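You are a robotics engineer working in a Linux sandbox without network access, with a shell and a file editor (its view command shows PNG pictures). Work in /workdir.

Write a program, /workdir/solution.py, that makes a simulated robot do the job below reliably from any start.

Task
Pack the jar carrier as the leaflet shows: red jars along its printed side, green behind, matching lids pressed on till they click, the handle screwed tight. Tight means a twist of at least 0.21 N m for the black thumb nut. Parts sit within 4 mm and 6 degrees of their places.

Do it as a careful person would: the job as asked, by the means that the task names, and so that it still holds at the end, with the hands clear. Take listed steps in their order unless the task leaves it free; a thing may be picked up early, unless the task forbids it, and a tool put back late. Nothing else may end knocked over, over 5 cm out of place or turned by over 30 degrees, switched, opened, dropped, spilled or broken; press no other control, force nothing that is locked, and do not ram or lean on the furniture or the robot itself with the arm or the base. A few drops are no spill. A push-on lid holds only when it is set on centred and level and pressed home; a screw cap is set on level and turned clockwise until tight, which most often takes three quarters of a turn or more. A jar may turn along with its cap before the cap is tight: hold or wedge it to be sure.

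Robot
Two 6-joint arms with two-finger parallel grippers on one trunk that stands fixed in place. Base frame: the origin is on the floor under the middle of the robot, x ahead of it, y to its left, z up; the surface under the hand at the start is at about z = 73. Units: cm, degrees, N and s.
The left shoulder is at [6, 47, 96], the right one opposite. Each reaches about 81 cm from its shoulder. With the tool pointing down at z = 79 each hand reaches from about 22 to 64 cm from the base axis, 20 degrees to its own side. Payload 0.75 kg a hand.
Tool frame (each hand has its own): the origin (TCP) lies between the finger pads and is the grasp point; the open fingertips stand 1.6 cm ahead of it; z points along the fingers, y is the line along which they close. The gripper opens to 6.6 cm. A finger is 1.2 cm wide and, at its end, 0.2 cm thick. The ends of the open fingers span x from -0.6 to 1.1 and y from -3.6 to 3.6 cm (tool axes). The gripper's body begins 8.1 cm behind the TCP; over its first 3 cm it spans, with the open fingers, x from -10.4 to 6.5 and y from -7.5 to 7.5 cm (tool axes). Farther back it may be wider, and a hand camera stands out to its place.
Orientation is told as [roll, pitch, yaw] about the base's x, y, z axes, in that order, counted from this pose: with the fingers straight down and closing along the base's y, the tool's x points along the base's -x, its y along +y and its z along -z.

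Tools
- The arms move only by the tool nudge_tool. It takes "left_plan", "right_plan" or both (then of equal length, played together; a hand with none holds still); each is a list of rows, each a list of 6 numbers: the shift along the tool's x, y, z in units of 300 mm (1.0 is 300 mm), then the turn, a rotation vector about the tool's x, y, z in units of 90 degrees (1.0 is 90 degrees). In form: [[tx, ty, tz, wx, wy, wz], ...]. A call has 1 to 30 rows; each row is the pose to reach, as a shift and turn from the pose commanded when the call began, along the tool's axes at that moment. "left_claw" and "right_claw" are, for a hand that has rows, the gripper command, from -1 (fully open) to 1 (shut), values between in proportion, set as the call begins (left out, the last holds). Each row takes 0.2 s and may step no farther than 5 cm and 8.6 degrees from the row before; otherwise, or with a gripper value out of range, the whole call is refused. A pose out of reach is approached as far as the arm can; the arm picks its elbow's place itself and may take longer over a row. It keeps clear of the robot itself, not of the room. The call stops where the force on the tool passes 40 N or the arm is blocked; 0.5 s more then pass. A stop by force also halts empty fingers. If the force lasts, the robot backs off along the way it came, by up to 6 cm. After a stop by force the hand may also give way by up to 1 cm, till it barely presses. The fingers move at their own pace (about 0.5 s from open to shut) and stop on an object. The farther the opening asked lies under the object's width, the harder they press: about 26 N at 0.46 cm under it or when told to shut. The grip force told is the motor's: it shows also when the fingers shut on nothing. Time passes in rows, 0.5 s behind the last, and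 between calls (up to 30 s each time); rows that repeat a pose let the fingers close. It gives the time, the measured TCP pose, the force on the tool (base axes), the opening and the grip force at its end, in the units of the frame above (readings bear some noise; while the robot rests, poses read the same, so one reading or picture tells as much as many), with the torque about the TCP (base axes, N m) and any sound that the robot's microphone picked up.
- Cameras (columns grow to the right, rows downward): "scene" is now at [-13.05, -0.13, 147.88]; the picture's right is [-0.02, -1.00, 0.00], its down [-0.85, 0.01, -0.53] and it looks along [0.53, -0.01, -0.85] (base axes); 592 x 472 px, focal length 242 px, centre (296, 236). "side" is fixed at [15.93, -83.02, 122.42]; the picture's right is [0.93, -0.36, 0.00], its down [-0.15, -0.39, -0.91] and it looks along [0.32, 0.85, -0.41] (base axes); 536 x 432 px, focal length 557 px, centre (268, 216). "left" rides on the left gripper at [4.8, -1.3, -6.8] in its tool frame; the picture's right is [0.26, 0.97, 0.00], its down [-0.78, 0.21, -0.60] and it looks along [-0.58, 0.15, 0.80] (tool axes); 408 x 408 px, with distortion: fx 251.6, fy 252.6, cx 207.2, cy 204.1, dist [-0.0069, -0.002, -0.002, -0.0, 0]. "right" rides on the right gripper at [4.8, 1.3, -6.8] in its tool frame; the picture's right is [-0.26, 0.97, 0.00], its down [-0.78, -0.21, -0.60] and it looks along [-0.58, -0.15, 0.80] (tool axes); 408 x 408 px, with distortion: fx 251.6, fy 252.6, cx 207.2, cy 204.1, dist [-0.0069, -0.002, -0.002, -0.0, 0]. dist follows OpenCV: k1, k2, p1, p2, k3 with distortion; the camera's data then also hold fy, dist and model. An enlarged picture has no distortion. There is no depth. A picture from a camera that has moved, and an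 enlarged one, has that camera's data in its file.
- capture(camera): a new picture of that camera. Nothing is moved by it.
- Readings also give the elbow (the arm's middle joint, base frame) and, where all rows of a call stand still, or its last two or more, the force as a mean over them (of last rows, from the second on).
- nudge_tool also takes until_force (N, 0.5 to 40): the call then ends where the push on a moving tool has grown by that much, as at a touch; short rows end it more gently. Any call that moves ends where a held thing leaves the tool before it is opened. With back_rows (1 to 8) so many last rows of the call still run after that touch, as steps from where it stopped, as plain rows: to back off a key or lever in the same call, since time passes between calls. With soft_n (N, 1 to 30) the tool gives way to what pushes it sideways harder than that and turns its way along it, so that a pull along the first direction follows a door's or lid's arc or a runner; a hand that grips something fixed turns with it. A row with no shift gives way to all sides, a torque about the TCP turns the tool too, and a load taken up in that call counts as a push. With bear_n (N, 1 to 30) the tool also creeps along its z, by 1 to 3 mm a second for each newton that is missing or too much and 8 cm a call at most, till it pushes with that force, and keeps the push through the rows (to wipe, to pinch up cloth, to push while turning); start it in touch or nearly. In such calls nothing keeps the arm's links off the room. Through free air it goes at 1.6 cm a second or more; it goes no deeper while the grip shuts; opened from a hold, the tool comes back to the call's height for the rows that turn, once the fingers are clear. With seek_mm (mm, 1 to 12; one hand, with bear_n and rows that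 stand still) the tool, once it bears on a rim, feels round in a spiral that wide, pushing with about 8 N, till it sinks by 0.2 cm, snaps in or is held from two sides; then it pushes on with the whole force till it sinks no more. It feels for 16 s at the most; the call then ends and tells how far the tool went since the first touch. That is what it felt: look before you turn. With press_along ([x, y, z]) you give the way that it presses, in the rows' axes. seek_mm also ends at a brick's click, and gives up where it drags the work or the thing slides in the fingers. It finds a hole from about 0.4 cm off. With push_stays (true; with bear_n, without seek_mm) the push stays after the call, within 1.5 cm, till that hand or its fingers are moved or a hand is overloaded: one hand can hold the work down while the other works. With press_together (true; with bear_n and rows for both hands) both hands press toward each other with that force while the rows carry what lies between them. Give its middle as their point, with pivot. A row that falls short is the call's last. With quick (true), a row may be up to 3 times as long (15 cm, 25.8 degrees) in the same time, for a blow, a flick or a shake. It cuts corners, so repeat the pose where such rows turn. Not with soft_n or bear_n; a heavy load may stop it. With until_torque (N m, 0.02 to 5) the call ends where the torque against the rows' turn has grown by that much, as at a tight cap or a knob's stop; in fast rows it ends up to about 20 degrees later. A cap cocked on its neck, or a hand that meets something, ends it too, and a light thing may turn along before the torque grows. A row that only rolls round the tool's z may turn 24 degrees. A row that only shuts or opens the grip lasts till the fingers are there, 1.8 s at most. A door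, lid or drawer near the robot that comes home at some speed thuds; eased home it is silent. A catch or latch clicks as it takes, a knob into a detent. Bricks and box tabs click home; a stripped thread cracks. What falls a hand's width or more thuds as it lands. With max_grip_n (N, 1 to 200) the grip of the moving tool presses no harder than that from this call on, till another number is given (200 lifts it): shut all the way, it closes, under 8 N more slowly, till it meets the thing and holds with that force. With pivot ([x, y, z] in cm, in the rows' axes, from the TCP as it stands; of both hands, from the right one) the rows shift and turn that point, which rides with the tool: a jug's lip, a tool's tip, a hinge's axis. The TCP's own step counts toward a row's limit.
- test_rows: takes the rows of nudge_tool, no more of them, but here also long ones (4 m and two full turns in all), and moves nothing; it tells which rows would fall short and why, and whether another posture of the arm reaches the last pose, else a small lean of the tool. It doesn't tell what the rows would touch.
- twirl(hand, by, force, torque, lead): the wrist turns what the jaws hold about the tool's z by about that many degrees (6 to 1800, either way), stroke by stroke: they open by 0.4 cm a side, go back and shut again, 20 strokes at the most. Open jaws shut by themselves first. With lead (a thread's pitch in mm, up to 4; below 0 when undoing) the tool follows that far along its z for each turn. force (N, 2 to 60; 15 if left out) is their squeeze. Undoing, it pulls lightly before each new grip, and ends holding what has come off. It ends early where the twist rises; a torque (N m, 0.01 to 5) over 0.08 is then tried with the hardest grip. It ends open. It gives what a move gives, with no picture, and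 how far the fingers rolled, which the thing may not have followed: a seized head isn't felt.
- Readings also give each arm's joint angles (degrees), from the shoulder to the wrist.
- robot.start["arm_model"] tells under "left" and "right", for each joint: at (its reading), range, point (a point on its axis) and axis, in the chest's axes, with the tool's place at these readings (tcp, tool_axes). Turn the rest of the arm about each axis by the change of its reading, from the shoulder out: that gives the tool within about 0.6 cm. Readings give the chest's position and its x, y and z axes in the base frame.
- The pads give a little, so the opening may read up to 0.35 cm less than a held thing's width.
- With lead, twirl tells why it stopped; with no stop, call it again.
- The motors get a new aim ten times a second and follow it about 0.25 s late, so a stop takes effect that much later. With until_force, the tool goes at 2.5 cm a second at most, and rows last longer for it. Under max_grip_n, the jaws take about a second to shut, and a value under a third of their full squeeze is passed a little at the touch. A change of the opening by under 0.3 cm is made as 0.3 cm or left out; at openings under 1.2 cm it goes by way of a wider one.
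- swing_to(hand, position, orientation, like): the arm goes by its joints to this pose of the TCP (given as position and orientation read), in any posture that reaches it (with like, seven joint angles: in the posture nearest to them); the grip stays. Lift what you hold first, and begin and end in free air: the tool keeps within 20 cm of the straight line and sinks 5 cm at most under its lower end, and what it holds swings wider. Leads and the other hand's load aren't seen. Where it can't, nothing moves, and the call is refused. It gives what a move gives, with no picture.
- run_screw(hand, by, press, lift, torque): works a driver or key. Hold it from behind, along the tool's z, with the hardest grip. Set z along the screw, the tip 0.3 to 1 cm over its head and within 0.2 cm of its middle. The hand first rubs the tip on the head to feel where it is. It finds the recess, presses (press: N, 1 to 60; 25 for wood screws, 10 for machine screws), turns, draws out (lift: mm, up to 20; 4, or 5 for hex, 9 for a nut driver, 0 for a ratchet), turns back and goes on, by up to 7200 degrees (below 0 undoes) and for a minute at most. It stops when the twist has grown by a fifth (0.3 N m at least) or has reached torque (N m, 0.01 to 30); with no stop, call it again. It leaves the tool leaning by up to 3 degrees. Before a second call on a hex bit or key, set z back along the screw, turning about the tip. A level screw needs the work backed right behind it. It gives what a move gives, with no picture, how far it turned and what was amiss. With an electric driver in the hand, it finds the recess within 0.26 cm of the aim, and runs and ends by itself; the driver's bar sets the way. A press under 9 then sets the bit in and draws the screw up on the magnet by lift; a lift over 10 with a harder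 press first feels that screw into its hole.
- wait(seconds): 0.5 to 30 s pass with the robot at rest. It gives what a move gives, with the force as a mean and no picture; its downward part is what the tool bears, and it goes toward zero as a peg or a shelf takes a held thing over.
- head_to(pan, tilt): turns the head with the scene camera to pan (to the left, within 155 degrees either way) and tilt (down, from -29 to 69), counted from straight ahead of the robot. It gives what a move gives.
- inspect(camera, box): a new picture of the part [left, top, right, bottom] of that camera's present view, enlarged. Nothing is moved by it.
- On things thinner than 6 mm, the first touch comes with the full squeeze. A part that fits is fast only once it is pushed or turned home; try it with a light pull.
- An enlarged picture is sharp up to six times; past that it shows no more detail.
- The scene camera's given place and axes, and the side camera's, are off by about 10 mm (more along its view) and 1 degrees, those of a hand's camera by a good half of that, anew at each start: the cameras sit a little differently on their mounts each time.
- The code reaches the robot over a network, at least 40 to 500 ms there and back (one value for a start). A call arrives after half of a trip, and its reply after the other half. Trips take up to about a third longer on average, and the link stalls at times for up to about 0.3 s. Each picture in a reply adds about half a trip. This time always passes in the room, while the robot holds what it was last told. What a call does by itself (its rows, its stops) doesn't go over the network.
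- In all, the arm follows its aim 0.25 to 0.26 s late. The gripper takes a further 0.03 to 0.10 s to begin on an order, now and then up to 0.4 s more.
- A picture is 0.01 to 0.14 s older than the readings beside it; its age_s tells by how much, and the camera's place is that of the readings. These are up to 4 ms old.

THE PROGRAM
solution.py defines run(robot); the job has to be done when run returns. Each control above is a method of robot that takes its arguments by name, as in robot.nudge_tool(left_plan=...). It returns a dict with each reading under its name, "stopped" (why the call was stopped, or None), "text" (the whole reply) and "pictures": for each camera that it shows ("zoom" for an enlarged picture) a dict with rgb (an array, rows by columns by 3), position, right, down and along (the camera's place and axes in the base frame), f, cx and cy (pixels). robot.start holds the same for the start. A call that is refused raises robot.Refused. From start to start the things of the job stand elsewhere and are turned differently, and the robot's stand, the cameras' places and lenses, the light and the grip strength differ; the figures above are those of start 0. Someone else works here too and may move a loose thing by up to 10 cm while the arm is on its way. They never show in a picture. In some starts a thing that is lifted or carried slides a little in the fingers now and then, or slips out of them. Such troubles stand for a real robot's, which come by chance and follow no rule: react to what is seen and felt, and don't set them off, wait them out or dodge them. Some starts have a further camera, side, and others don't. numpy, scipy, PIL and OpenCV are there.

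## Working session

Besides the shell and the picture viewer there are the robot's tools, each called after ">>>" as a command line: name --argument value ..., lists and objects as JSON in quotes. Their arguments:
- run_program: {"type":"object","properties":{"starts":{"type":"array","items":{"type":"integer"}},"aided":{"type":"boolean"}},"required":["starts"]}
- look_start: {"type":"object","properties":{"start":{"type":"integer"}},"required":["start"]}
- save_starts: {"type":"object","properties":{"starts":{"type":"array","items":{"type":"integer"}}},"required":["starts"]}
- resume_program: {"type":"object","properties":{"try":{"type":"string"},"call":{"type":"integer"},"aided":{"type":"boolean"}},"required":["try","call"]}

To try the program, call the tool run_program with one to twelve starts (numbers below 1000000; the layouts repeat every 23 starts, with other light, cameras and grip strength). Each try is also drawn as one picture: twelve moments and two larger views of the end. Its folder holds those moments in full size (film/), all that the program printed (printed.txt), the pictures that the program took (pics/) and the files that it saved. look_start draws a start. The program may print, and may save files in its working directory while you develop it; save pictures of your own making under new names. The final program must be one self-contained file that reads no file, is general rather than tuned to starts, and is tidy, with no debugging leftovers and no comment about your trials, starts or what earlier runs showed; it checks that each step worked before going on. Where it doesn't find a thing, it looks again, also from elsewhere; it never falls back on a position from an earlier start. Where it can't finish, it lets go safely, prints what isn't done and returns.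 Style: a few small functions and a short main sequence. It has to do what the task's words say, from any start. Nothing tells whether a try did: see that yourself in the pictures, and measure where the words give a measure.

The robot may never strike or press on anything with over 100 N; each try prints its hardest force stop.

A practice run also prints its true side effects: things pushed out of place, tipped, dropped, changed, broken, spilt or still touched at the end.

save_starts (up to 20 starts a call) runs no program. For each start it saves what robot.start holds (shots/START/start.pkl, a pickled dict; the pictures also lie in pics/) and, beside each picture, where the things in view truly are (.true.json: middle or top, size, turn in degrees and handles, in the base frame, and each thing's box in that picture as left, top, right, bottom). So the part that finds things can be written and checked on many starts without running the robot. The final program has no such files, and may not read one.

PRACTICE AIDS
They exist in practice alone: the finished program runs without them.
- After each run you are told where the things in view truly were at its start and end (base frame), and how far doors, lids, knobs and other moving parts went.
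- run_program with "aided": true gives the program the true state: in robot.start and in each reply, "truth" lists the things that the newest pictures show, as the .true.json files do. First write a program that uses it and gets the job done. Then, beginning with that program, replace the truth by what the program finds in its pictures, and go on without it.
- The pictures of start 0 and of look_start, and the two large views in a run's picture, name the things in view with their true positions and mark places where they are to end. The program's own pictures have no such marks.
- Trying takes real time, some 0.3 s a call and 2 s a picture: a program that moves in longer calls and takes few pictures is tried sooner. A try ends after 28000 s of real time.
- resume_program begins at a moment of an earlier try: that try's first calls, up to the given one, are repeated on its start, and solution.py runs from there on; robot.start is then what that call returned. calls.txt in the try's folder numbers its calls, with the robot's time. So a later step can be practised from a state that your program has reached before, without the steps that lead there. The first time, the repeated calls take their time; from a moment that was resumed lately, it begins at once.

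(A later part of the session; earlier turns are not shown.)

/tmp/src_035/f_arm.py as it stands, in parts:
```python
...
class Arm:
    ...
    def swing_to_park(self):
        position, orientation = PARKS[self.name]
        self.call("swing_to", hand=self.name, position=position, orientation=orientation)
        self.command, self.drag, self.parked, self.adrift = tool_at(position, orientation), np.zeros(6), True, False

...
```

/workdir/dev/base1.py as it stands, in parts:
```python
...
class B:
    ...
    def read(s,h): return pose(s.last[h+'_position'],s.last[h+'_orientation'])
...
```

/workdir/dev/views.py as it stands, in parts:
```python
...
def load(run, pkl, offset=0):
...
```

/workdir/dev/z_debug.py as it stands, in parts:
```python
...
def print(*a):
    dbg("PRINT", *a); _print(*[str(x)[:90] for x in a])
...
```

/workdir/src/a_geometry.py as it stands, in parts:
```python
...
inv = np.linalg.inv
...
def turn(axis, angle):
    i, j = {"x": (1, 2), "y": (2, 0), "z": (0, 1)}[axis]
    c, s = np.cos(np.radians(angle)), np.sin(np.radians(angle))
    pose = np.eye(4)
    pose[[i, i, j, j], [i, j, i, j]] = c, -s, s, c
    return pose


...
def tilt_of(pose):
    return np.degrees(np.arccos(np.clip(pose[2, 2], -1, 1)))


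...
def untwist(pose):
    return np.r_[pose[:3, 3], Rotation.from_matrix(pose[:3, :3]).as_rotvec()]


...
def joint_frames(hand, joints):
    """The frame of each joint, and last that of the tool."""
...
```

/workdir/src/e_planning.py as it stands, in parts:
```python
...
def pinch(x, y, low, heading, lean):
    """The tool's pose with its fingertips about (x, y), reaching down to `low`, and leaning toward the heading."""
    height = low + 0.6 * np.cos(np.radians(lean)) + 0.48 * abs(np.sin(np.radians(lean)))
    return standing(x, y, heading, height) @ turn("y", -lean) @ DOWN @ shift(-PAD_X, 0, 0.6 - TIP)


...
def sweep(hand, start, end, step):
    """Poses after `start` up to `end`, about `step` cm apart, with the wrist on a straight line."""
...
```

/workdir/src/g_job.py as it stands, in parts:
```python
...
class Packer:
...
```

```bash
cd /workdir; for s in 0 5 9 12; do echo "=== $s"; grep -nE "TEXT|PRINT|LAY|PICK|SNAP|Trouble|STAND_UP" runs/037_start$s/log.txt | cut -c1-260; done
```

```text
=== 0
5:   9    6.1 LAY green lid 4.376322111186273
7:   9    6.1 PICK green lid right at [ 54.11 -27.4 ] cost 4.4 lean 45 tcp [-0.6   0.    1.83]
26:  25   55.7 LAY nut 1.0892858215081338
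28:  25   55.7 PICK nut left at [37.85 -6.39] cost 1.1 lean 49 tcp [-0.66  0.    2.08]
49:  42   91.7 LAY nut 1.19968998311351
51:  42   91.7 PICK nut right at [40.12  0.7 ] cost 1.2 lean 49 tcp [-0.66  0.    2.08]
73:  63  132.3 SNAP on_side 29 [('green lid', 90, array([ 38.48, -39.67,  75.5 ])), ('nut', 89, array([34.81,  9.64, 74.35])), ('nut', 94, array([35.63, -9.79, 74.63]))]
75:  63  132.3 LAY green lid 5.2351054099627685
77:  63  132.3 PICK green lid right at [ 38.44 -39.66] cost 5.2 lean 135 tcp [ 0.6   0.   -0.43]
100:  83  166.2 LAY nut 1000.0000022228534
102:  83  166.2 PRINT INJECT nut there is no room for the nut
105:  84  174.0 LAY nut 4.212848799264195
107:  84  174.0 PICK nut right at [35.58 -9.82] cost 4.2 lean 139 tcp [-0.77  0.    0.13]
129: 104  207.7 SNAP on_head 48 [('green lid', 180, array([ 59.4 , -29.13,  74.4 ])), ('nut', 90, array([34.76,  9.66, 74.37])), ('nut', 180, array([35.14, -8.99, 74.8 ]))]
131: 104  207.7 STAND_UP green lid
133: 104  207.7 PICK green lid right at [ 59.4  -29.13] cost 11.9 lean 131 tcp [ 0.66  0.   -0.38]
153: 121  246.3 STAND_UP nut
155: 121  246.3 PICK nut left at [34.77  9.67] cost 1.3 lean 49 tcp [-0.66  0.    2.08]
182: 145  295.8 STAND_UP nut
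184: 145  295.8 PICK nut right at [35.12 -8.96] cost 14.1 lean 139 tcp [-0.77  0.    0.13]
186: 147  313.8    TEXT nudge_tool right hand out of reach, approached as far as the arm can: row 22 (row 22: the arm would meet the robot's body; short by 2.6 cm and 6.0 degrees)
187: 147  313.8 PRINT the hand met something
193: 152  320.8 STAND_UP green lid
195: 152  320.8 PICK green lid right at [36.55 -0.64] cost 3.7 lean 41 tcp [0.77 0.   1.67]
218: 171  354.1 STAND_UP nut
220: 171  354.1 PICK nut left at [35.11 -8.96] cost 13.2 lean 131 tcp [0.66 0.   0.02]
244: 192  399.0 STAND_UP nut
246: 192  399.0 PICK nut left at [33.22 33.93] cost 1.7 lean 49 tcp [-0.66  0.    2.08]
256: 201  429.6    TEXT nudge_tool left hand out of reach, approached as far as the arm can: row 14 (row 14: the arm would meet the robot's body; short by 1.2 cm and 5.0 degrees)
257: 202  430.6    TEXT nudge_tool left hand out of reach, approached as far as the arm can: row 2 (row 2: the arm would meet the robot's body; short by 2.6 cm and 0.0 degrees)
258: 202  430.6 PRINT the hand met something
266: 204  437.8    TEXT nudge_tool left hand out of reach, approached as far as the arm can: row 3 (row 3: joint 6 at its end (1 is at the shoulder); short by 0.8 cm and 6.0 degrees)
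267: 205  438.6    TEXT nudge_tool left hand out of reach, approached as far as the arm can: row 1 (row 1: joint 6 at its end (1 is at the shoulder); short by 0.3 cm and 4.0 degrees)
268: 207  447.7    TEXT nudge_tool left hand out of reach, approached as far as the arm can: row 7 (row 7: joint 4 at its end (1 is at the shoulder); short by 0.3 cm and 2.0 degrees)
269: 208  448.5    TEXT nudge_tool left hand out of reach, approached as far as the arm can: row 1 (row 1: joint 4 at its end (1 is at the shoulder); short by 1.6 cm and 1.0 degrees)
270: 209  449.8    TEXT nudge_tool heard: thud
272: 210  450.6    TEXT nudge_tool left hand out of reach, approached as far as the arm can: row 1 (row 1: joint 4 at its end (1 is at the shoulder); short by 1.0 cm and 7.0 degrees)
273: 210  450.6  "solution.py", line 2421, in run / globals()["STEPS_"] = STEPS; _run(Spy(robot)) / File "solution.py", line 2463, in _run / except Trouble as t: print(t); p.clear_hands(); p.find_things(STEPS[3]) / File "solution.py", line 2253, in clear_hands
274: 210  450.6 PRINT <run_path>.Trouble: the hand met something
275: 210  450.6 PRINT calls 210 sim 450.6 real 690
=== 5
5:   9    6.4 LAY green lid 3.44218926266864
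7:   9    6.4 PICK green lid right at [ 65.84 -19.  ] cost 3.4 lean 41 tcp [-0.54  0.    1.87]
26:  25   62.5 LAY nut 1.2388541242438018
28:  25   62.5 PICK nut left at [41.44  5.77] cost 1.2 lean 49 tcp [-0.66  0.    2.08]
48:  43  102.7 LAY nut 1.960668826504377
50:  43  102.7 PICK nut left at [47.85 15.62] cost 2.0 lean 41 tcp [0.77 0.   1.97]
70:  60  138.7    TEXT nudge_tool left hand out of reach, approached as far as the arm can: row 4 (row 4: the arm can't take that pose from this posture; short by 0.5 cm and 2.0 degrees)
71:  60  138.7 olution.py", line 2457, in _run / snap(p, name) / File "solution.py", line 2442, in snap / p.clear_hands(); halves, whole = p.table_views(); dbg("SNAP", tag, DBG["pic"], [(str(t), round(tilt_of(t.pose)), t.pose[:3, 3]) for t in p.world.known() i
72:  60  138.7 PRINT <run_path>.Trouble: the hand met something
73:  60  138.7 PRINT calls 60 sim 138.7 real 225
=== 9
5:   9    6.5 LAY green lid 4.819431323572205
7:   9    6.5 PICK green lid right at [ 61.29 -12.91] cost 4.8 lean 41 tcp [-0.54  0.    1.87]
26:  25   61.8 LAY nut 1.0874799362201013
28:  25   61.8 PICK nut left at [36.99 -3.96] cost 1.1 lean 49 tcp [-0.66  0.    2.08]
48:  41  100.5 LAY nut 1000.4028459698181
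50:  41  100.5 PRINT INJECT nut there is no room for the nut
54:  45  110.4 SNAP on_side 22 [('green lid', 84, array([ 38.67, -10.52,  75.46])), ('nut', 88, array([35.18,  6.27, 74.64]))]
56:  45  110.4 LAY green lid 6.217382573822832
58:  45  110.4 PICK green lid right at [ 38.68 -10.53] cost 6.2 lean 131 tcp [ 0.66  0.   -0.38]
78:  62  146.0 LAY nut 5.835452194347452
80:  62  146.0 PICK nut left at [35.04  6.34] cost 5.8 lean 139 tcp [-0.77  0.    0.13]
103:  81  181.2 LAY nut 1000.0198689259969
105:  81  181.2 PRINT INJECT nut there is no room for the nut
109:  85  189.8 SNAP on_head 40 [('green lid', 180, array([36.04, -1.95, 74.4 ])), ('nut', 180, array([34.87, 11.95, 74.8 ]))]
111:  85  189.8 STAND_UP green lid
113:  85  189.8 PICK green lid right at [36.03 -1.95] cost 8.2 lean 144 tcp [-0.71  0.   -0.34]
138: 106  235.3 STAND_UP nut
140: 106  235.3 PICK nut left at [34.86 11.97] cost 13.2 lean 139 tcp [-0.77  0.    0.13]
142: 108  254.4    TEXT nudge_tool left hand out of reach, approached as far as the arm can: row 21 (row 21: the arm would meet the robot's body; short by 2.7 cm and 6.0 degrees)
143: 108  254.4 PRINT the hand met something
149: 113  260.8 STAND_UP green lid
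151: 113  260.8 PICK green lid left at [37.16  3.21] cost 2.2 lean 41 tcp [0.77 0.   1.67]
170: 128  293.8 STAND_UP nut
172: 128  293.8 PICK nut left at [34.84 11.98] cost 12.4 lean 139 tcp [-0.77  0.    0.13]
191: 144  330.0 STAND_UP nut
193: 144  330.0 PICK nut left at [33.92 12.37] cost 10.7 lean 127 tcp [-0.89  0.    0.32]
212: 160  363.4 STAND_UP nut
214: 160  363.4 PICK nut left at [35.24 12.93] cost 1.4 lean 49 tcp [-0.66  0.    2.08]
238: 182  406.4 SNAP end 85 []
240: 182  406.4 PRINT calls 182 sim 406.4 real 634
=== 12
5:   9    7.0 LAY green lid 2.538356155546692
7:   9    7.0 PICK green lid right at [ 63.99 -12.59] cost 2.5 lean 45 tcp [-0.6   0.    1.83]
26:  25   68.7 LAY nut 0.9360233552701265
28:  25   68.7 PICK nut left at [39.94  0.23] cost 0.9 lean 49 tcp [-0.66  0.    2.08]
50:  43  112.6 LAY nut 1.0661657172803096
52:  43  112.6 PICK nut left at [40.21 11.55] cost 1.1 lean 49 tcp [-0.66  0.    2.08]
74:  64  157.9 SNAP on_side 30 [('green lid', 90, array([38.6 , -8.5 , 75.57])), ('nut', 89, array([33.99, 20.88, 74.45])), ('nut', 88, array([35.17, 14.89, 74.45]))]
76:  64  157.9 LAY green lid 1000.0000040778169
78:  64  157.9 PRINT INJECT green lid there is no room for the green lid
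80:  64  157.9 LAY nut 1000.0000472225701
82:  64  157.9 PRINT INJECT nut there is no room for the nut
84:  64  157.9 LAY nut 1000.0000012112273
86:  64  157.9 PRINT INJECT nut there is no room for the nut
89:  67  157.9 SNAP on_head 33 [('green lid', 90, array([38.6 , -8.5 , 75.57])), ('nut', 89, array([33.99, 20.88, 74.44])), ('nut', 88, array([35.17, 14.89, 74.44]))]
91:  67  157.9 STAND_UP green lid
93:  67  157.9 PICK green lid right at [38.6 -8.5] cost 0.8 lean 45 tcp [-0.6   0.    1.83]
113:  84  208.8 STAND_UP nut
115:  84  208.8 PICK nut left at [33.98 20.88] cost 2.3 lean 49 tcp [-0.66  0.    2.08]
136: 101  252.9 STAND_UP nut
138: 101  252.9 PICK nut right at [35.17 14.89] cost 1.7 lean 41 tcp [0.77 0.   1.97]
162: 123  307.4 SNAP end 58 []
164: 123  307.4 PRINT calls 123 sim 307.4 real 445
```

```bash
cd /workdir; export OMP_NUM_THREADS=1 OPENBLAS_NUM_THREADS=1; cat src/a_geometry.py > /tmp/g.py; cat > /tmp/q.py <<'E'
exec(open('/tmp/g.py').read())
import pickle,sys
np.set_printoptions(suppress=True, linewidth=200, precision=1)
def moves(run):
    f=open(f'/workdir/runs/{run}/moves.pkl','rb'); out=[]
    while True:
        try: out.append(pickle.load(f))
        except Exception: return out
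for run,calls in (("037_start0",list(range(145,150))+list(range(198,211))),("037_start5",range(56,61)),("037_start9",range(106,112))):
    print(run)
    for m in moves(run):
        if m['call'] in calls:
            fr=joint_frames(m['hand'],m['q']); 
            print(m['call'],m['hand'],m['by'],m['n'],'q',m['q'],'qc',m['qc'],'tcp',fr[-1][:3,3],'wrist',fr[4][:3,3],'elbow',fr[2][:3,3], 'lean %.0f'%(180-tilt_of(fr[-1])))
E
python3 /tmp/q.py; sed -n 183,192p runs/037_start0/log.txt | cut -c1-250;  sed -n 250,272p runs/037_start0/log.txt | cut -c1-250; sed -n 62,72p runs/037_start5/log.txt | cut -c1-250
```

```text
037_start0
146 left move 14 q [   5.3 -110.9  127.7  -40.8   62.3   88.2] qc [   6.8 -111.2  126.5  -41.1   63.    89.3] tcp [ 29.8  37.6 100.4] wrist [ 23.7  48.7 115.9] elbow [ -4.9  46.  124.6] lean 39
147 right move 27 q [ 66.8 -50.6  98.4 -40.5  50.9 -59.4] qc [ 70.2 -38.8  84.  -54.5  52.7 -60.1] tcp [ 30.7 -14.8  80.1] wrist [ 21.6 -10.6  97.4] elbow [ 13.6 -29.1 119.6] lean 30
148 right move 25 q [ -37.4 -118.4  129.9   38.2   84.8  -92. ] qc [  -6.9 -111.1  126.9   42.    61.4  -88.8] tcp [ 24.2 -45.4 101.2] wrist [ 17.8 -56.  116.9] elbow [ -5.5 -38.2 122.9] lean 38
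199 left move 8 q [-55.5 -47.9 120.4  62.4  45.8  26.5] qc [-55.3 -48.1 119.9  62.6  45.7  26.4] tcp [32.  31.6 74.8] wrist [22.7 22.7 90.1] elbow [ 17.6  30.1 118.7] lean 40
200 left grip 3 q [-55.5 -47.9 120.4  62.5  45.7  26.5] qc [-55.3 -48.1 119.9  62.6  45.7  26.4] tcp [32.  31.6 74.8] wrist [22.7 22.7 90.1] elbow [ 17.6  30.1 118.7] lean 40
202 left move 35 q [-61.6 -61.3 115.1   8.5  45.   25.5] qc [ -71.5  -41.4   99.5   81.9   46.2 -136.2] tcp [21.9 22.1 78.9] wrist [21.4 18.5 98.6] elbow [ 13.   34.1 122.8] lean 10
203 left move 25 q [-50.2 -43.9  89.2  50.   56.9 159.9] qc [-55.2 -52.2 120.5  60.1  47.6  30.2] tcp [43.5 22.1 80.5] wrist [33.6 13.9 95.9] elbow [ 20.1  30.1 117.2] lean 40
205 left move 45 q [-53.3 -42.1  88.7  49.3  57.4 175.3] qc [ -66.5  -46.6  114.2   81.7   49.  -149.3] tcp [41.8 20.4 79.3] wrist [31.9 12.3 94.7] elbow [ 19.6  28.8 116.5] lean 40
208 left move 63 q [-44.  -67.2 116.9 175.6  21.1  83.9] qc [-55.6 -64.2 121.5  52.3  54.2  42.4] tcp [41.5 13.5 91.7] wrist [ 28.5  25.3 101.3] elbow [ 14.5  38.7 124.2] lean 61
209 left grip 3 q [-43.9 -67.  116.9 175.6  22.2  83.7] qc [-55.6 -64.2 121.5  52.3  54.2  42.4] tcp [41.6 13.4 91.9] wrist [ 28.5  25.3 101.2] elbow [ 14.6  38.7 124.2] lean 62
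210 left move 22 q [-44.  -67.  116.9 175.7  21.8  84.5] qc [-44.1 -73.4 114.6 173.7  16.4  85.8] tcp [41.6 13.4 91.8] wrist [ 28.5  25.3 101.2] elbow [ 14.6  38.7 124.2] lean 62
037_start5
56 left grip 3 q [ -57.9  -42.9  111.2  104.5   40.7 -151.8] qc [ -57.5  -43.2  110.7  104.8   41.1 -152.7] tcp [39.1 18.  76.1] wrist [23.8 18.6 89. ] elbow [ 17.9  28.  116.8] lean 50
57 left move 6 q [ -57.9  -50.   112.3   97.4   39.7 -142.9] qc [ -57.7  -51.6  112.7   97.5   39.9 -142.7] tcp [39.2 18.  80. ] wrist [23.9 18.5 92.9] elbow [ 16.4  30.4 119.4] lean 50
60 left move 11 q [-41.1 -80.6 129.8  91.2  10.6 -99.4] qc [   6.6 -111.4  127.   -38.8   65.    84.7] tcp [36.7 25.1 88.6] wrist [ 24.5  30.8 103.5] elbow [  9.8  43.7 126.2] lean 42
037_start9
107 right move 13 q [  -6.9 -110.9  128.1   42.8   60.6  -83. ] qc [  -7.4 -111.4  126.8   43.    60.9  -83.5] tcp [ 30.6 -38.1 100.6] wrist [ 23.6 -49.1 115.7] elbow [ -4.9 -45.7 124.6] lean 41
108 left move 25 q [-66.4 -46.9  93.5  39.8  58.3  55.9] qc [-69.1 -37.5  82.   49.7  61.1  56.4] tcp [31.6 15.4 79.9] wrist [22.6  9.  96.5] elbow [ 14.4  27.8 118.3] lean 34
109 left move 22 q [  28.1 -115.4  129.8  -39.3   78.6   95.3] qc [   6.7 -110.8  126.7  -40.3   62.    91.1] tcp [ 25.9  43.6 100.5] wrist [ 20.   54.5 116.2] elbow [ -5.6  40.8 123.6] lean 38
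 145  295.8 SET_ASIDE nut
 145  295.8 PICK nut right at [35.12 -8.96] cost 14.1 lean 139 tcp [-0.77  0.    0.13]
 146  308.7  move l [1, 10] to [ 30.  38. 100.] lean 40 err [-0.35 -0.37  0.26] 0.9 dq [-1.35 -1.36  0.26  0.68 -0.45 -1.17] F [0.6, -0.7, -1.5] w 3.68
 147  313.8    TEXT nudge_tool right hand out of reach, approached as far as the arm can: row 22 (row 22: the arm would meet the robot's body; short by 2.6 cm and 6.0 degrees)
 147  313.8 PRINT the hand met something
 147  313.8 CLEAR_HANDS
 149  320.8 FIND_THINGS
 152  320.8   look#60 scene mean 0.92 n21 green jar 0.89 d[ 0. -0.  0.]; red jar 0.92 d[-0.  0.  0.]; red jar 0.90 d[0.   0.01 0.  ] 
 152  320.8   look#61 scene mean 0.92 n21 green jar 0.89 d[-0. -0.  0.]; red jar 0.92 d[-0. -0.  0.]; red jar 0.90 d[-0.  0.  0.] 
 152  320.8 SURVEY lacking []
 197  421.6  move l [2, 4] to [31.7  32.34 77.74] lean 40 err [ 0.09 -0.16 -0.24] 0.5 dq [-0.08  0.81 -0.7  -0.2   0.25  0.34] F [-0.6, 1.4, 1.2] w 4.36
 198  421.6   look#82 left mean 0.75 n1 nut 0.75 d[-0.    0.02  0.01] 
 199  424.4  move l [1, 5] to [31.69 32.36 74.98] lean 40 err [-0.04  0.11 -0.08] 0.3 dq [ 0.01  0.23 -0.   -0.03  0.14 -0.18] F [-0.4, 1.8, 2.4] w 4.36
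 200  425.8  grip l (0,) w 2.68 f 26.5 F [-2.1, 0.7, 3.7]
 200  425.8 PUT_ON_TABLE [34. 11. 73.]
 200  425.8 BRING [34. 11. 73.]
 201  429.6    TEXT nudge_tool left hand out of reach, approached as far as the arm can: row 14 (row 14: the arm would meet the robot's body; short by 1.2 cm and 5.0 degrees)
 202  430.6    TEXT nudge_tool left hand out of reach, approached as far as the arm can: row 2 (row 2: the arm would meet the robot's body; short by 2.6 cm and 0.0 degrees)
 202  430.6 PRINT the hand met something
 202  430.6 CLEAR_HANDS
 202  430.6 PUT_BACK
 202  430.6 PUT_ON_TABLE [33.12 33.84 74.28]
 202  430.6 BRING [33.12 33.84 74.28]
 203  436.2 PUT_ANYWHERE
 203  436.2 PUT_ON_TABLE [34. 22. 73.]
 203  436.2 BRING [34. 22. 73.]
 204  437.8    TEXT nudge_tool left hand out of reach, approached as far as the arm can: row 3 (row 3: joint 6 at its end (1 is at the shoulder); short by 0.8 cm and 6.0 degrees)
 205  438.6    TEXT nudge_tool left hand out of reach, approached as far as the arm can: row 1 (row 1: joint 6 at its end (1 is at the shoulder); short by 0.3 cm and 4.0 degrees)
 207  447.7    TEXT nudge_tool left hand out of reach, approached as far as the arm can: row 7 (row 7: joint 4 at its end (1 is at the shoulder); short by 0.3 cm and 2.0 degrees)
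 208  448.5    TEXT nudge_tool left hand out of reach, approached as far as the arm can: row 1 (row 1: joint 4 at its end (1 is at the shoulder); short by 1.6 cm and 1.0 degrees)
 209  449.8    TEXT nudge_tool heard: thud
 209  449.8  grip l (3.68,) w 3.68 f 0.0 F [-0.7, 0.8, 1.4]
 210  450.6    TEXT nudge_tool left hand out of reach, approached as far as the arm can: row 1 (row 1: joint 4 at its end (1 is at the shoulder); short by 1.0 cm and 7.0 degrees)
  54  127.0   look#22 left mean 0.76 n4 nut 0.47 d[ 0.32 -0.03 -0.02] tilt 91.6 LOW nut:0.47
  55  130.8  move l [2, 3] to [38.67 19.03 75.41] lean 47 err [-0.12 -0.03 -0.05] 0.4 dq [-0.15  0.   -0.02 -0.45 -0.08  0.63] F [-2.6, 1.6, 4.4] w 2.78
  55  130.8 RELEASE
  56  132.1  grip l (3.78,) w 3.8 f 0.0 F [-1.4, 1.2, 1.5]
  57  134.0  move l [5] to [38.52 18.91 79.04] lean 47 err [ 0.05 -0.23  0.19] 0.5 dq [-0.01 -0.24 -0.18 -0.01 -0.28 -0.02] F [0.6, -2.3, -3.1] w 3.8
  58  134.0   look#23 scene mean 0.93 n4 nut -1.00 d[0. 0. 0.] 
  59  134.0   look#24 left mean 0.72 n7 nut 0.64 d[-0.42  0.26 -0.07] 
  59  134.0 CLEAR_HANDS
  60  138.7    TEXT nudge_tool left hand out of reach, approached as far as the arm can: row 4 (row 4: the arm can't take that pose from this posture; short by 0.5 cm and 2.0 degrees)
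  60  138.7 olution.py", line 2457, in _run / snap(p, name) / File "solution.py", line 2442, in snap / p.clear_hands(); halves, whole = p.table_views(); dbg("SNAP", tag, DBG["pic"], [(str(t), round(tilt_of(t.pose)), t.pose[:3, 3]) for t in p.world.kn
  60  138.7 PRINT <run_path>.Trouble: the hand met something
```

```bash
cd /workdir; diff /tmp/src_035/a_geometry.py src/a_geometry.py; diff /tmp/src_035/b_shapes.py src/b_shapes.py; diff /tmp/src_035/c_vision.py src/c_vision.py; sed -n 1,443p src/d_world.py
```

```text
59a60,63
> def lying(pose):
>     return 50 < tilt_of(pose) < 130
> 
> 
79a80
>         self.on_head = shift(0, 0, self.height) @ turn("y", 180)
83c84
<         return not self.round or toppled(pose)
---
>         return not self.round or lying(pose)
87c88
<         axes, rocks = adjoint(inv(frame(rotation=pose[:3, :3]))), self.round and toppled(pose)
---
>         axes, rocks = adjoint(inv(frame(rotation=pose[:3, :3]))), self.round and lying(pose)
159a161
> HOLLOW = ring(2.25, 0.3, 40)
90c90
<         return self.shape.on_side if toppled(self.pose) else np.eye(4)
---
>         return self.shape.on_side if lying(self.pose) else self.shape.on_head if toppled(self.pose) else np.eye(4)
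104c104
<         return self.shape.sliding(self.pose, 0.25, 1.2) * (4 if toppled(self.pose) else 1)
---
>         return self.shape.sliding(self.pose, 0.25, 1.2) * (4 if lying(self.pose) else 1)

# ---------------------------------------------------------------- the things on the table

COUNTS = {"carrier": 1, "long divider": 1, "short divider": 2, "jar": 6, "lid": 6, "handle": 1, "nut": 2}
LEAST_MERIT = {"carrier": 0.45, "pot": 0.3, "jar": 0.45, "lid": 0.75, "handle": 0.7, "rack": 0.45, "nut": 0.72}
LEAFLET, LEAFLET_LEAN = (21.5, 31.5), 15
SLACK = spread(0.08, 0.18)
SCENE_DOUBT = spread((1.2, 1.2, 1.8), 1.0)
GROUND = np.array([[(x, y, TABLE) for y in range(-56, 57)] for x in range(24, 86)], float)
BARE_GUESS = np.array([(x, y, TABLE) for x in range(36, 68) for y in range(-34, 35)], float)


def lasting(before, after):
    """The share of an arm's slack that stays as it is when the tool goes from one pose to another."""
    moved = untwist(inv(before) @ after)
    return np.exp(-norm(moved[:3]) / 25 - norm(moved[3:]) / 1.5)


class Hand:
    """What is believed about one arm: its joints, its tool and its camera."""

    def __init__(self, belief, name, start):
        self.name, self.joints, parent = name, [], None
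        for degrees in (1.0, 0.6, 0.6, 2.3, 1.6, 2.8):
            parent = Node(belief, parent, np.eye(4), np.zeros((6, 6)))
            about = [degrees if axis == JOINT_AXES[len(self.joints)] else 0.05 for axis in "xyz"]
            parent.fade(0.0, spread(0.04, about))
            self.joints.append(parent)
        self.tool = Node(belief, parent, shift(WRIST) @ turn("y", 90), SLACK)
        self.read = tool_at(start[name + "_position"], start[name + "_orientation"])
        mount = inv(self.read) @ camera_pose(start["pictures"][name])
        self.camera = Node(belief, self.tool, mount, spread((0.45, 0.45, 0.7), 0.5))
        self.take(start)

    def take(self, reply):
        self.width = reply[self.name + "_gripper_width"]
        self.follow(tool_at(reply[self.name + "_position"], reply[self.name + "_orientation"]))

    def follow(self, read):
        """Moves the believed arm to where the motors read the tool."""
        keep = lasting(self.read, read)
        self.tool.fade(keep, (1 - keep ** 2) * SLACK)
        self.read, self.angles = read, joints_for(self.name, read)
        for node, axis, angle, link in zip(self.joints, JOINT_AXES, self.angles, (0,) + LINKS):
            node.base = (frame(shoulder(self.name)) if node.parent is None else shift(link)) @ turn(axis, angle)

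    def view(self, picture):
        self.follow(camera_pose(picture) @ inv(self.camera.base))
        return View(picture, self.camera)

    def angles_for(self, pose):
        """What the joints will read when the tool truly has this pose."""
        mean, angles = self.tool.belief.mean, joints_for(self.name, pose)
        errors = [twist(mean[node.slot]) for node in self.joints]
        tool = self.tool.base @ twist(lasting(self.tool.pose, pose) * mean[self.tool.slot])
        for _ in range(3):
            true = frame(shoulder(self.name))
            for error, axis, angle, link in zip(errors, JOINT_AXES, angles, (0,) + LINKS):
                true = true @ shift(link) @ turn(axis, angle) @ error
            angles = joints_for(self.name, pose @ inv(true @ tool) @ joint_frames(self.name, angles)[-1])
        return angles

    def hulls(self, camera):
        """The parts of this arm that may stand in a camera's way."""
        hulls = [apply(self.tool.pose, corners) for corners in gripper_hulls(self.name, self.width)]
        return hulls[:4] if camera is self.camera else hulls + [apply(j.pose, LINK_HULL) for j in self.joints[1:3]]

    def calibrate_mount(self, views):
        """Finds where the camera sits on the gripper from the outline of the open fingers. Tells how well that fits."""
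        edges = []
        for corners in (finger_corners(self.width, side) for side in (-1, 1)):
            edges += [line(corners[i], corners[i] + 0.7 * (corners[i + 4] - corners[i]), 0.15) for i in (1, 3)]
            edges.append(line(corners[0], corners[3], 0.06)[2:-2])
        edges, belief, fits = np.vstack(edges), self.camera.belief, []
        prior, shifts = belief.mean.copy(), twists(steps(1.6, 0.08), steps(1.6, 0.08), steps(2.4, 0.24), 0, 0, 0)
        shifts = shifts[np.argsort(-sum(view.edge_scores(inv(self.camera.local @ shifts), edges, 70) for view in views))]
        for _ in range(20):
            belief.mean = prior.copy()
            belief.mean[self.camera.slot] += untwist(shifts[0])
            shown = views[0].at(views[0].free, views[0].project(apply(self.tool.pose, edges[:, :3])))
            sights = [Sight(view, self.tool, edges[shown]) for view in views]
            cov = fit_sights(belief, sights, prior, (6, 4, 3, 2, 2, 1.5))
            fits.append((np.mean([sight.support for sight in sights]), belief.mean, cov))
            shifts = shifts[norm((shifts - shifts[0])[:, :3, 3] * (1, 1, 0.6), axis=1) > 0.25]
        support, belief.mean, belief.cov = max(fits, key=lambda fit: fit[0])
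        return support


class World:
    """Finds the things in pictures and keeps track of them."""

    def __init__(self, start):
        self.belief, self.things, self.leaflet = Belief(), [], standing(85, 0)
        self.scene = Node(self.belief, None, camera_pose(start["pictures"]["scene"]), SCENE_DOUBT)
        self.hands = {name: Hand(self.belief, name, start) for name in SIDE}

    def known(self, kind=None):
        return [thing for thing in self.things if not thing.missing and kind in (None, thing.kind)]

    @property
    def carrier(self):
        if not self.known("carrier"):
            raise Trouble("the carrier is not to be seen")
        return self.known("carrier")[0]

    def mask_robot(self, view):
        for hand in self.hands.values():
            view.free &= ~view.cover(hand.hulls(view.camera), 0.15 if view.camera is hand.camera else 0.5)

    def explained(self, view, but=None, margin=0.2):
        """A mask of the pixels that known things account for."""
        return view.cover([apply(pose, solid.corners) for shape, pose in self.bodies(but) for solid in shape.solids],
                          margin)

    def paints(self, view):
        if view.paints is None:
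            bare = view.project(BARE_GUESS)
            clear = view.at(view.free & ~self.explained(view), bare)
            view.learn_paints(bare[clear] if clear.sum() > 10 else np.argwhere(view.free)[::50, ::-1])
        return view.paints

    def paint(self, view, name, points):
        return view.at(self.paints(view)[name], view.project(points))

    def visible(self, view, points, others):
        """Which of these points the camera sees past the (shape, pose) pairs."""
        camera = view.camera.pose
        seen = apply(inv(camera), points)
        shown = view.at(view.free, view.pixels(seen)) & (seen[:, 2] > 2) & (points[:, 2] > TABLE - 0.1)
        for shape, pose in others:
            local, eye = apply(inv(pose), points[shown]), apply(inv(pose), camera[:3, 3])
            rays = (local - eye) / norm(local - eye, axis=1, keepdims=True)
            if shown.any() and norm(np.cross(rays, eye), axis=1).min() < norm(shape.corners, axis=1).max():
                shown[shown] = ~np.any([solid.hides(eye, local) for solid in shape.solids], 0)
        return shown

    def bodies(self, but=None):
        return [(thing.shape, thing.pose) for thing in self.known() if thing is not but]

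    def sight(self, view, node, shape, pose, others):
        """The edges that the view should show of a shape at this pose, or None if they are too few."""
        edges = shape.outline(apply(inv(pose), view.camera.pose[:3, 3]))
        shown = self.visible(view, apply(pose, edges[:, :3]), others + [(shape, pose)])
        return Sight(view, node, edges[shown], shown.mean()) if shown.sum() >= 14 else None

    def sights(self, view):
        bodies = dict(zip(self.known(), self.bodies()))
        sights = (self.sight(view, thing, *body, [b for t, b in bodies.items() if t is not thing])
                  for thing, body in bodies.items())
        return [sight for sight in sights if sight]

    def aim(self, view):
        """Searches a hand camera's pose, where that is too uncertain for edges to be matched at once."""
        sights = [s for s in self.sights(view) if not s.node.holder] if view.camera is not self.scene else []
        if not sights:
            return False
        anchor = (self.known("carrier") or [sights[0].node])[0]
        camera, moves = view.camera.pose, view.camera.relative_jacobian(anchor)
        edges = np.vstack([np.c_[apply(s.node.pose, s.edges[:, :3]), s.edges[:, 3:] @ s.node.pose[:3, :3].T]
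                           for s in sights])
        points, doubt = thinned(edges[:, :3], 50), moves @ self.belief.cov @ moves.T + spread(0.01, 0.01)
        flow = [view.pixels(apply(inv(camera @ twist(1e-4 * axis)), points)) - view.project(points) for axis in np.eye(6)]
        flow = np.reshape(flow, (6, -1)) / 1e-4
        stiffness = flow @ flow.T / len(points)
        blur = np.sqrt(np.trace(stiffness @ doubt))
        if blur < 1.5:
            return False
        random, best = np.random.default_rng(0), np.zeros((1, 6))
        for pixels, count in ((np.inf, int(min(12000, 500 * blur))), (5, 3000), (3, 2000), (2, 1500), (1, 1000)):
            scatter = 1.5 * inv(inv(doubt) + 6 * stiffness / pixels ** 2)
            tries = np.resize(best, (count, 6)) + random.multivariate_normal(np.zeros(6), scatter, count)
            tries = np.vstack([best, tries])
            best = tries[np.argsort(-view.edge_scores(inv(camera @ twists_from(tries)), edges, 300))[:int(count / 60)]]
        steer(view.camera, anchor, best[0])
        return True

    def fit(self, views):
        """Fits the belief's mean to these views. Gives the sights, and the share of their edges that are met."""
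        prior = self.belief.mean.copy()
        if any([self.aim(view) for view in views]):
            fit_sights(self.belief, [s for view in views for s in self.sights(view)], prior, (5, 4))
        sights = [s for view in views for s in self.sights(view)]
        fit_sights(self.belief, sights, prior, (5, 4, 3, 2))
        return sights, sum(s.support * len(s.edges) for s in sights) / max(1, sum(len(s.edges) for s in sights))

    def update(self, views):
        """Takes in what these views show. Gives the support for each thing that they should show well."""
        belief, tries, tool = self.belief, [], views[0].camera.parent
        prior, cov = belief.mean.copy(), belief.cov.copy()
        for extra in (0, 1, 9) if tool else (0,):
            belief.mean, belief.cov = prior.copy(), cov.copy()
            if extra:
                tool.fade(1.0, extra * spread(0.3, 0.7))
            sights, met = self.fit(views)
            tries.append((met - 0.03 * extra ** 0.5, sights, belief.mean, belief.cov))
            if met > 0.72:
                break
        met, sights, belief.mean, belief.cov = max(tries, key=lambda attempt: attempt[0])
        good = [s for s in sights if s.support > 0.5 and met > 0.45]
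        belief.cov = fit_sights(belief, good, prior, (2, 2))
        support = {}
        for sight in sights:
            if sight in good:
                self.note_colour(sight.view, sight.node)
            if sight in good and sight.support > 0.75 and sight.node.parent is None and not lying(sight.node.pose):
                self.note_side(sight.view, sight.node)
            if sight.share > 0.2:
                support[sight.node] = max(support.get(sight.node, 0), sight.support)
        return support

    def note_colour(self, view, thing):
        if thing.kind in ("jar", "lid"):
            points = apply(thing.pose, LABEL if thing.kind == "jar" else thing.shape.spots)
            points = points[self.visible(view, points, self.bodies())]
            thing.redness += np.sum(self.paint(view, "red", points) - self.paint(view, "green", points))

    def note_side(self, view, thing):
        """Turns the belief over if a near view shows the floor of a lid's hollow though it should not, or the reverse."""
        level = thing.pose @ inv(thing.rest)
        eye = apply(inv(level), view.camera.pose[:3, 3])
        if thing.kind == "lid" and view.f > 11 * norm(eye):
            edges = HOLLOW[HOLLOW[:, :2] @ eye[:2] < -0.7 * norm(eye[:2])]
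            sight = Sight(view, None, edges[self.visible(view, apply(level, edges[:, :3]), self.bodies(thing))])
            if len(sight.edges) >= 10:
                sight.measure(level, 2)
                if sight.support < 0.3 if toppled(thing.pose) else sight.support > 0.75:
                    thing.slid_to(thing.pose @ thing.shape.on_head, 0.1, 0)

    def overlaps(self, shape, poses, but):
        """Which of these poses put the shape where a known thing is."""
        spots = apply(poses, shape.spots)[..., :2]
        taken = np.zeros(len(poses), bool)
        for other, pose in self.bodies(but):
            if other is not SHAPES["rack"] or shape.round:
                planes = ConvexHull(apply(pose, other.corners)[:, :2]).equations
                taken |= ((spots @ planes[:, :2].T + planes[:, 2]).max(-1) < 0.1).any(1)
        return taken

    def best_fits(self, view, shape, poses, edges, doubt, apart, tries, thing=None):
        """The best fits, as (support, pose), of a shape among these poses, tried so many cm apart."""
        poses = poses[np.argsort(-view.edge_scores(inv(view.camera.pose) @ poses, edges))[:3000]]
        fits, others = [], self.bodies(thing)
        while len(poses) and tries:
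            sight = self.sight(view, None, shape, poses[0], others)
            if sight and sight.share > 0.12:
                pose = sight.refine(poses[0], doubt)
                fits.append((sight.support, pose))
            ends = apply(poses, shape.corners[[0, -1]])
            poses, tries = poses[norm(ends - ends[0], axis=2).max(1) > apart], tries - 1
        return sorted(fits, key=lambda fit: -fit[0])

    def refind(self, views, thing):
        """Searches near the believed pose of a thing that fits poorly. Tells whether it found a better one."""
        sights = [self.sight(view, thing, thing.shape, thing.pose, self.bodies(thing)) for view in views]
        sight = max(filter(None, sights), key=lambda s: len(s.edges) * s.view.f ** 0.5, default=None)
        if sight is None or any(lid.body is thing for lid in self.known("lid") if lid is not thing):
            return False
        sight.measure(thing.pose, 2)
        if thing.holder:
            pitches = steps(8 if thing.kind == "nut" else 36, 2)
            poses = thing.holder.tool.pose @ twists(steps(1.5, 0.15), 0, steps(2.0, 0.15), 0, pitches, 0) @ thing.local
        else:
            seated = (0.45, 12) if thing.kind == "short divider" else (0.75 * thing.shape.round, 0)
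            reach, skew = seated if thing.packed else (1.8, 6)
            shifts, skews = steps(reach, 0.15), steps(skew * thing.shape.swivels(thing.pose), 1)
            poses = thing.pose @ inv(thing.rest) @ twists(shifts, shifts, 0, 0, 0, skews) @ thing.rest
        fits = self.best_fits(sight.view, thing.shape, poses, sight.edges, thing.play(), 0.45, 6, thing)
        gain, least = (0.15, 0.58) if thing.kind == "nut" else (0.08, 0.7 if thing.holder else 0.6)
        if not fits or fits[0][0] < max(sight.support + gain, least):
            return False
        body = thing.body
        body.put(fits[0][1] @ inv(thing.pose) @ body.pose, thing.play() * (1 if thing.parent else 25), body.parent)
        return True

    def track(self, views, things):
        """Updates the belief, and searches again for those of the things that fit poorly."""
        support = self.update(views)
        moved = [thing for thing in things if support.get(thing, 1) < 0.75 and self.refind(views, thing)]
        return self.update(views) if moved else support

    def likely_poses(self, view, shape, rest):
        """Poses all over the table where the shape, resting so, would show its paint and no known thing stands."""
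        step, paints = 0.35 if shape.round else 0.9, self.paints(view)
        scale = view.f / norm(view.camera.pose[:3, 3] - (50, 0, TABLE))
        grid = twists(np.arange(28, 80, step), np.arange(-58, 48, step), TABLE, 0, 0, 0)
        grid = grid[self.before_leaflet(grid[:, :3, 3]) > 0]
        pixels = view.project(grid[:, :3, 3])
        grid = grid[view.at(view.free, pixels) & (view.at(cv2.blur(paints["table"], (int(9 * scale),) * 2), pixels) > 0.1)]
        if shape.round and lying(rest):
            flank = view.project(apply(grid, ring(0.4 * shape.radius, 2 * shape.radius - 0.3, 6)[:, :3]))
            paint = paints["bright" if shape is SHAPES["jar"] else shape.paint]
            grid = grid[view.at(paint * ~self.explained(view), flank).mean(1) > 0.3]
            poses = (twists(0, 0, 0, 0, 0, range(0, 360, 8)) @ shift(-shape.height / 2) @ rest)[:, None]
            return (grid[:, None, None] @ poses @ twists(0, 0, 0, 0, (0, -18), 0)).reshape(-1, 4, 4)
        if shape.round:
            poses = grid[self.paint(view, shape.paint, apply(grid, shape.spots)).mean(1) > 0.6]
            if shape is SHAPES["jar"]:
                label = view.project(apply(poses, LABEL[LABEL[:, 0] < -1]))
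                poses = poses[view.at(np.maximum(paints["bright"], self.explained(view)), label).mean(1) > 0.15]
            return poses[~self.overlaps(shape, poses, None)] @ rest
        rims, to_camera = shape.rims(), inv(view.camera.pose)
        grid = grid[~self.overlaps(SHAPES["nut"], grid, None)]
        poses = np.vstack([grid @ turn("z", yaw) @ rest for yaw in np.arange(-90, 90, 5)])
        poses = poses[np.argsort(-view.warm_rims(to_camera @ poses, thinned(rims, 40), 0.7 * scale))[:2000]]
        poses = poses[~self.overlaps(shape, poses, None)][:300]
        nudges = inv(rest) @ twists((-0.3, 0, 0.3), (-0.3, 0, 0.3), 0, 0, 0, (-1.7, 0, 1.7)) @ rest
        poses = (poses[:, None] @ nudges).reshape(-1, 4, 4)
        return poses[np.argsort(-view.warm_rims(to_camera @ poses, thinned(rims, 100), 0.3 * scale))[:1500]]

    def stands_out(self, view, shape, pose):
        """From 0 to 1: whether the shape there covers pixels of its own and has bare table around it."""
        hulls, unexplained = [apply(pose, solid.corners) for solid in shape.solids], ~self.explained(view)
        body = view.cover(hulls, 0) & view.free
        halo = view.cover(hulls, 1.0) & ~view.cover(hulls, 0.3) & view.free & unexplained
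        if not body.any() or not halo.any():
            return 0.0
        merit = ramp(unexplained[body].mean(), 0.15, 0.4) * ramp(self.paints(view)["table"][halo].mean(), 0, 0.4)
        if shape.round:
            return merit
        return merit * ramp(view.warm_rims(inv(view.camera.pose) @ pose[None], shape.rims(), 2.5)[0], 0.2, 0.7)

    def labelled(self, view, pose):
        """From 0 to 1: whether a jar at this pose would show a label's colours."""
        points = apply(pose, LABEL)
        points = points[self.visible(view, points, self.bodies() + [(SHAPES["jar"], pose)])]
        return ramp(self.paint(view, "bright", points).mean(), 0, 0.4) if len(points) > 2 else 0.7

    def merit(self, view, shape, support, pose):
        merit = support * self.stands_out(view, shape, pose) * (support > 0.62 or not toppled(pose))
        return merit * (0.5 + 0.5 * self.labelled(view, pose)) if shape is SHAPES["jar"] else merit

    def discover(self, views, kind, count, least, upset=False):
        """Looks all over the table for things of a kind, upset ones too if asked, and admits the likeliest
        till there are `count`."""
        first = not any(thing.kind == kind for thing in self.things)
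        racked = [(t.kind, t.local) for t in self.things if getattr(t.parent, "kind", "") == "rack" and not t.lost]
        shape, found = filled_rack(RACKED if first else racked) if kind == "rack" else SHAPES[kind], []
        rests, apart = [np.eye(4)] + upset * [shape.on_side], 2 if shape.round else 1
        while len(self.known(kind)) < count:
            found = [fit for fit in found if not self.overlaps(shape, fit[-1][None], None)[0]]
            if max((self.merit(*fit) for fit in found), default=0) < min(least + 0.2, 0.9):
                found = [(view, shape, *fit) for view in views for rest in rests
                         for fit in self.best_fits(view, shape, self.likely_poses(view, shape, rest), shape.edges,
                                                   shape.sliding(rest, 0.5, 3), apart, 2 * count + 8)]
            merit, pose = max(((self.merit(*fit), fit[-1]) for fit in found), key=lambda m: m[0], default=(0, None))
            if merit < least:
                break
            thing = self.admit(kind, pose, shape.sliding(pose, 20, 30))
            for divider, place in RACKED if kind == "rack" and first else ():
                self.admit(divider, pose @ place, spread((0.05, 0.3, 0.01), (1, 0.05, 0.5)), thing)

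    def level_camera(self, halves):
        """Fits the scene camera's height and slant to the clearest round things."""
        for kind in ("jar", "lid"):
            self.discover(halves, kind, 4, 0.3)
        for _ in range(2):
            self.update(halves)
            self.scene.put(self.scene.pose, SCENE_DOUBT)
            for thing in self.known():
                thing.slid_to(thing.pose, 20, 0)
        for thing in self.known():
            thing.lost = True
        for view in halves:
            view.paints = None

    def survey(self, halves, whole, upset=()):
        """Finds whatever is missing in enlarged pictures of the table. Things of some kinds may be upset."""
        for kind, least in LEAST_MERIT.items():
            views = halves if SHAPES[kind].round else halves + [whole] if kind == "handle" else [whole]
            self.discover(views, kind, COUNTS.get(kind, 1), least, kind in upset)
        self.track(halves, self.known())

    def review(self, views):
        """Gives up the loose things that these views no longer show where they were."""
        for thing in self.known():
            thing.loosen()
        for thing, support in self.track(views, self.known()).items():
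            if support < 0.6 and not thing.packed and thing.parent is None and thing.kind != "pot":
                thing.lost = True

    def retrieve(self, views, thing, places):
        """Looks for a lost thing about each (parent, pose), and takes the first where it shows."""
        for parent, pose in places:
            thing.lost, thing.holder = False, None
            thing.put(pose, thing.play(), parent)
            if self.track(views, [thing]).get(thing, 0) > 0.7:
                return
        thing.lost = True

    def lacking(self):
        return [kind for kind, count in COUNTS.items() if len(self.known(kind)) < count]

    def map_ground(self, view):
        """Notes how deep each cm of the table's plane lies in bare table (above 0) or in something foreign."""
        bare = np.maximum(self.paints(view)["table"], self.explained(view, margin=0.5))
        bare = view.at(np.where(view.free, bare, 0.5).astype(np.float32), view.project(GROUND))
        inside = (cv2.blur(bare, (2, 2)) > 0.7).astype(np.uint8)
        self.ground = cv2.distanceTransform(inside, cv2.DIST_L2, 5) - cv2.distanceTransform(1 - inside, cv2.DIST_L2, 5)

    def find_front(self, view):
        """Finds the table's front edge, as the clearest line across the picture in front of all things."""
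        nearest = min((apply(pose, shape.corners)[:, 0].min() for shape, pose in self.bodies()), default=40)
        xs, ys, lines = np.arange(25, max(nearest, 28), 0.25), np.arange(-30, 25, 0.5), []
        for slope in steps(0.12, 0.01):
            points = np.stack(np.broadcast_arrays(xs[:, None] + slope * ys, ys, TABLE), -1)
            shades = np.median(view.at(view.image, view.project(points)), 1)
            lines += [(norm(change), x, slope) for change, x in zip(shades[3:] - shades[:-3], xs)]
        _, x, slope = max(lines)
        self.front = min(x + 1.8, nearest), slope

    def inboard(self, points):
        """How far the points lie behind the table's front edge."""
        return points[..., 0] - self.front[0] - self.front[1] * points[..., 1]

    def find_leaflet(self, view):
        """Finds the leaflet, which leans on the wall, as a board of dense print with a plain surround."""
        slopes = np.hypot(*np.gradient(view.image.mean(2)))
        busy = ramp(cv2.blur(slopes, (5, 5)), 0.01, 0.05)
        board = np.array([(0, y, z) for y in range(-24, 25) for z in range(15, 35)], float)
        inside = np.minimum(LEAFLET[0] - np.abs(board[:, 1]), LEAFLET[1] - board[:, 2])
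        printed, around = board[(inside > 1) & (inside < 4)], board[inside < 0]
        poses = twists(np.arange(60, 80, 0.5), np.arange(-25, 26), TABLE, 0, 0, steps(6, 3)) @ turn("y", LEAFLET_LEAN)
        scores = [[view.at(busy, view.project(apply(chunk, points))).mean(1) for points in (printed, around)]
                  for chunk in np.array_split(poses, 30)]
        self.leaflet = poses[np.subtract(*np.hstack(scores)).argmax()]

    def before_leaflet(self, points):
        """How far the points are clear of the leaflet and the room behind it, at the least."""
        local = apply(inv(self.leaflet), points)
        return np.max([-local[..., 0], np.abs(local[..., 1]) - LEAFLET[0], local[..., 2] - LEAFLET[1]], 0)

    def ground_at(self, points):
        index = np.rint(points[..., :2] - GROUND[0, 0, :2]).astype(int).clip(0, np.subtract(GROUND.shape[:2], 1))
        return self.ground[index[..., 0], index[..., 1]]

    def admit(self, kind, pose, doubt, parent=None):
        lost = [thing for thing in self.things if thing.lost and thing.kind == kind]
        thing = lost[0] if lost else Thing(self.belief, kind)
        self.things += [] if lost else [thing]
        thing.put(pose, doubt, parent)
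        thing.lost, thing.packed, thing.holder, thing.redness = False, False, None, 0.0
        return thing
```

```bash
cd /workdir; export OMP_NUM_THREADS=1 OPENBLAS_NUM_THREADS=1; cat > dev/x_body.py <<'E'
def _run(robot):
    p = Packer(robot); arm = p.arms["left"]
    for a in p.arms.values(): a.swing_to_park()
    out = []
    for y in (0, 10, 20, 28, 36):
      for z in (76, 84):
        for heading, lean, tw in ((-50, 0, 0), (-50, 0, 90), (-50, 0, -90), (-50, 0, 140), (-50, 0, -140), (0, 45, 0), (0, 45, 180), (-90, 45, 0), (-50, 45, 0), (-50, 45, 180), (50, 45, 0), (130, 30, 180)):
            poses = [pinch(x, y, z, heading, lean) @ turn("z", tw) for x in np.arange(46, 16, -1.5)]
            lead = sweep("left", arm.command, poses[0], 12)[-9:-1]
            rows = [(untwist(inv(arm.command) @ c) / np.repeat((30, np.pi / 2), 3)).tolist() for c in lead + poses]
            try: text = robot.r.test_rows(left_plan=rows)["text"]
            except Exception as e: text = "REFUSED " + str(e)
            out.append((y, z, heading, lean, tw, len(lead), poses, text))
    pickle.dump(out, open("body.pkl", "wb"))
E
dev/build.sh - 0 99 dev/x_body.py; sed -n 162,198p src/b_shapes.py
```

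```text
2447 solution.py


def filled_rack(dividers):
    """The rack as one shape with the (kind, place) pairs that stand in it."""
    blocks = [block(*(np.sort(apply(place, SHAPES[kind].corners), 0)[[0, -1]].T)) for kind, place in dividers]
    spots = [apply(place, SHAPES[kind].spots[1::2]) for kind, place in dividers] or [SHAPES["rack"].spots]
    return Shape(SHAPES["rack"].solids + blocks, "wood", np.vstack(spots))


TIP, PAD_X = 1.6, 0.15
FINGER = np.array([(0.634, 0, TIP), (0.634, 0.217, TIP), (-0.333, 0.217, TIP), (-0.333, 0, TIP),
                   (2.45, 0.544, -4), (1.768, 2.638, -4), (-1.768, 2.638, -4), (-2.319, 0.544, -4)])


def finger_corners(width, side):
    return (FINGER + (0, width / 2, 0)) * (1, side, 1)


def box_corners(x, y, z):
    return np.array(list(itertools.product(x, y, z)), float)


def gripper_hulls(hand, width):
    """The corners of the gripper's convex parts in the tool's frame, the two fingers first."""
    camera_y = -1.3 * SIDE[hand]
    return [finger_corners(width, -1), finger_corners(width, 1),
            box_corners((-2.6, 2.8), (-width / 2 - 2.7, -width / 2 - 0.5), (-8.1, -4)),
            box_corners((-2.6, 2.8), (width / 2 + 0.5, width / 2 + 2.7), (-8.1, -4)),
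            box_corners((-2.3, 2.3), (-7.6, 7.6), (-11.5, -8.1)),
            box_corners((-3.8, 3.8), (-4, 4), (-11.5, -8.1)),
            box_corners((3.8, 6.6), (camera_y - 1.1, camera_y + 1.1), (-9.4, -6.6)),
            box_corners((-10.5, -2.5), (-2.4, 2.4), (-14, -8.5)),
            box_corners((-3.3, 3.3), (-3.3, 3.3), (-23, -11.5))]


LINK_HULL = box_corners((-4, 33), (-3.7, 3.7), (-3.7, 5))
```

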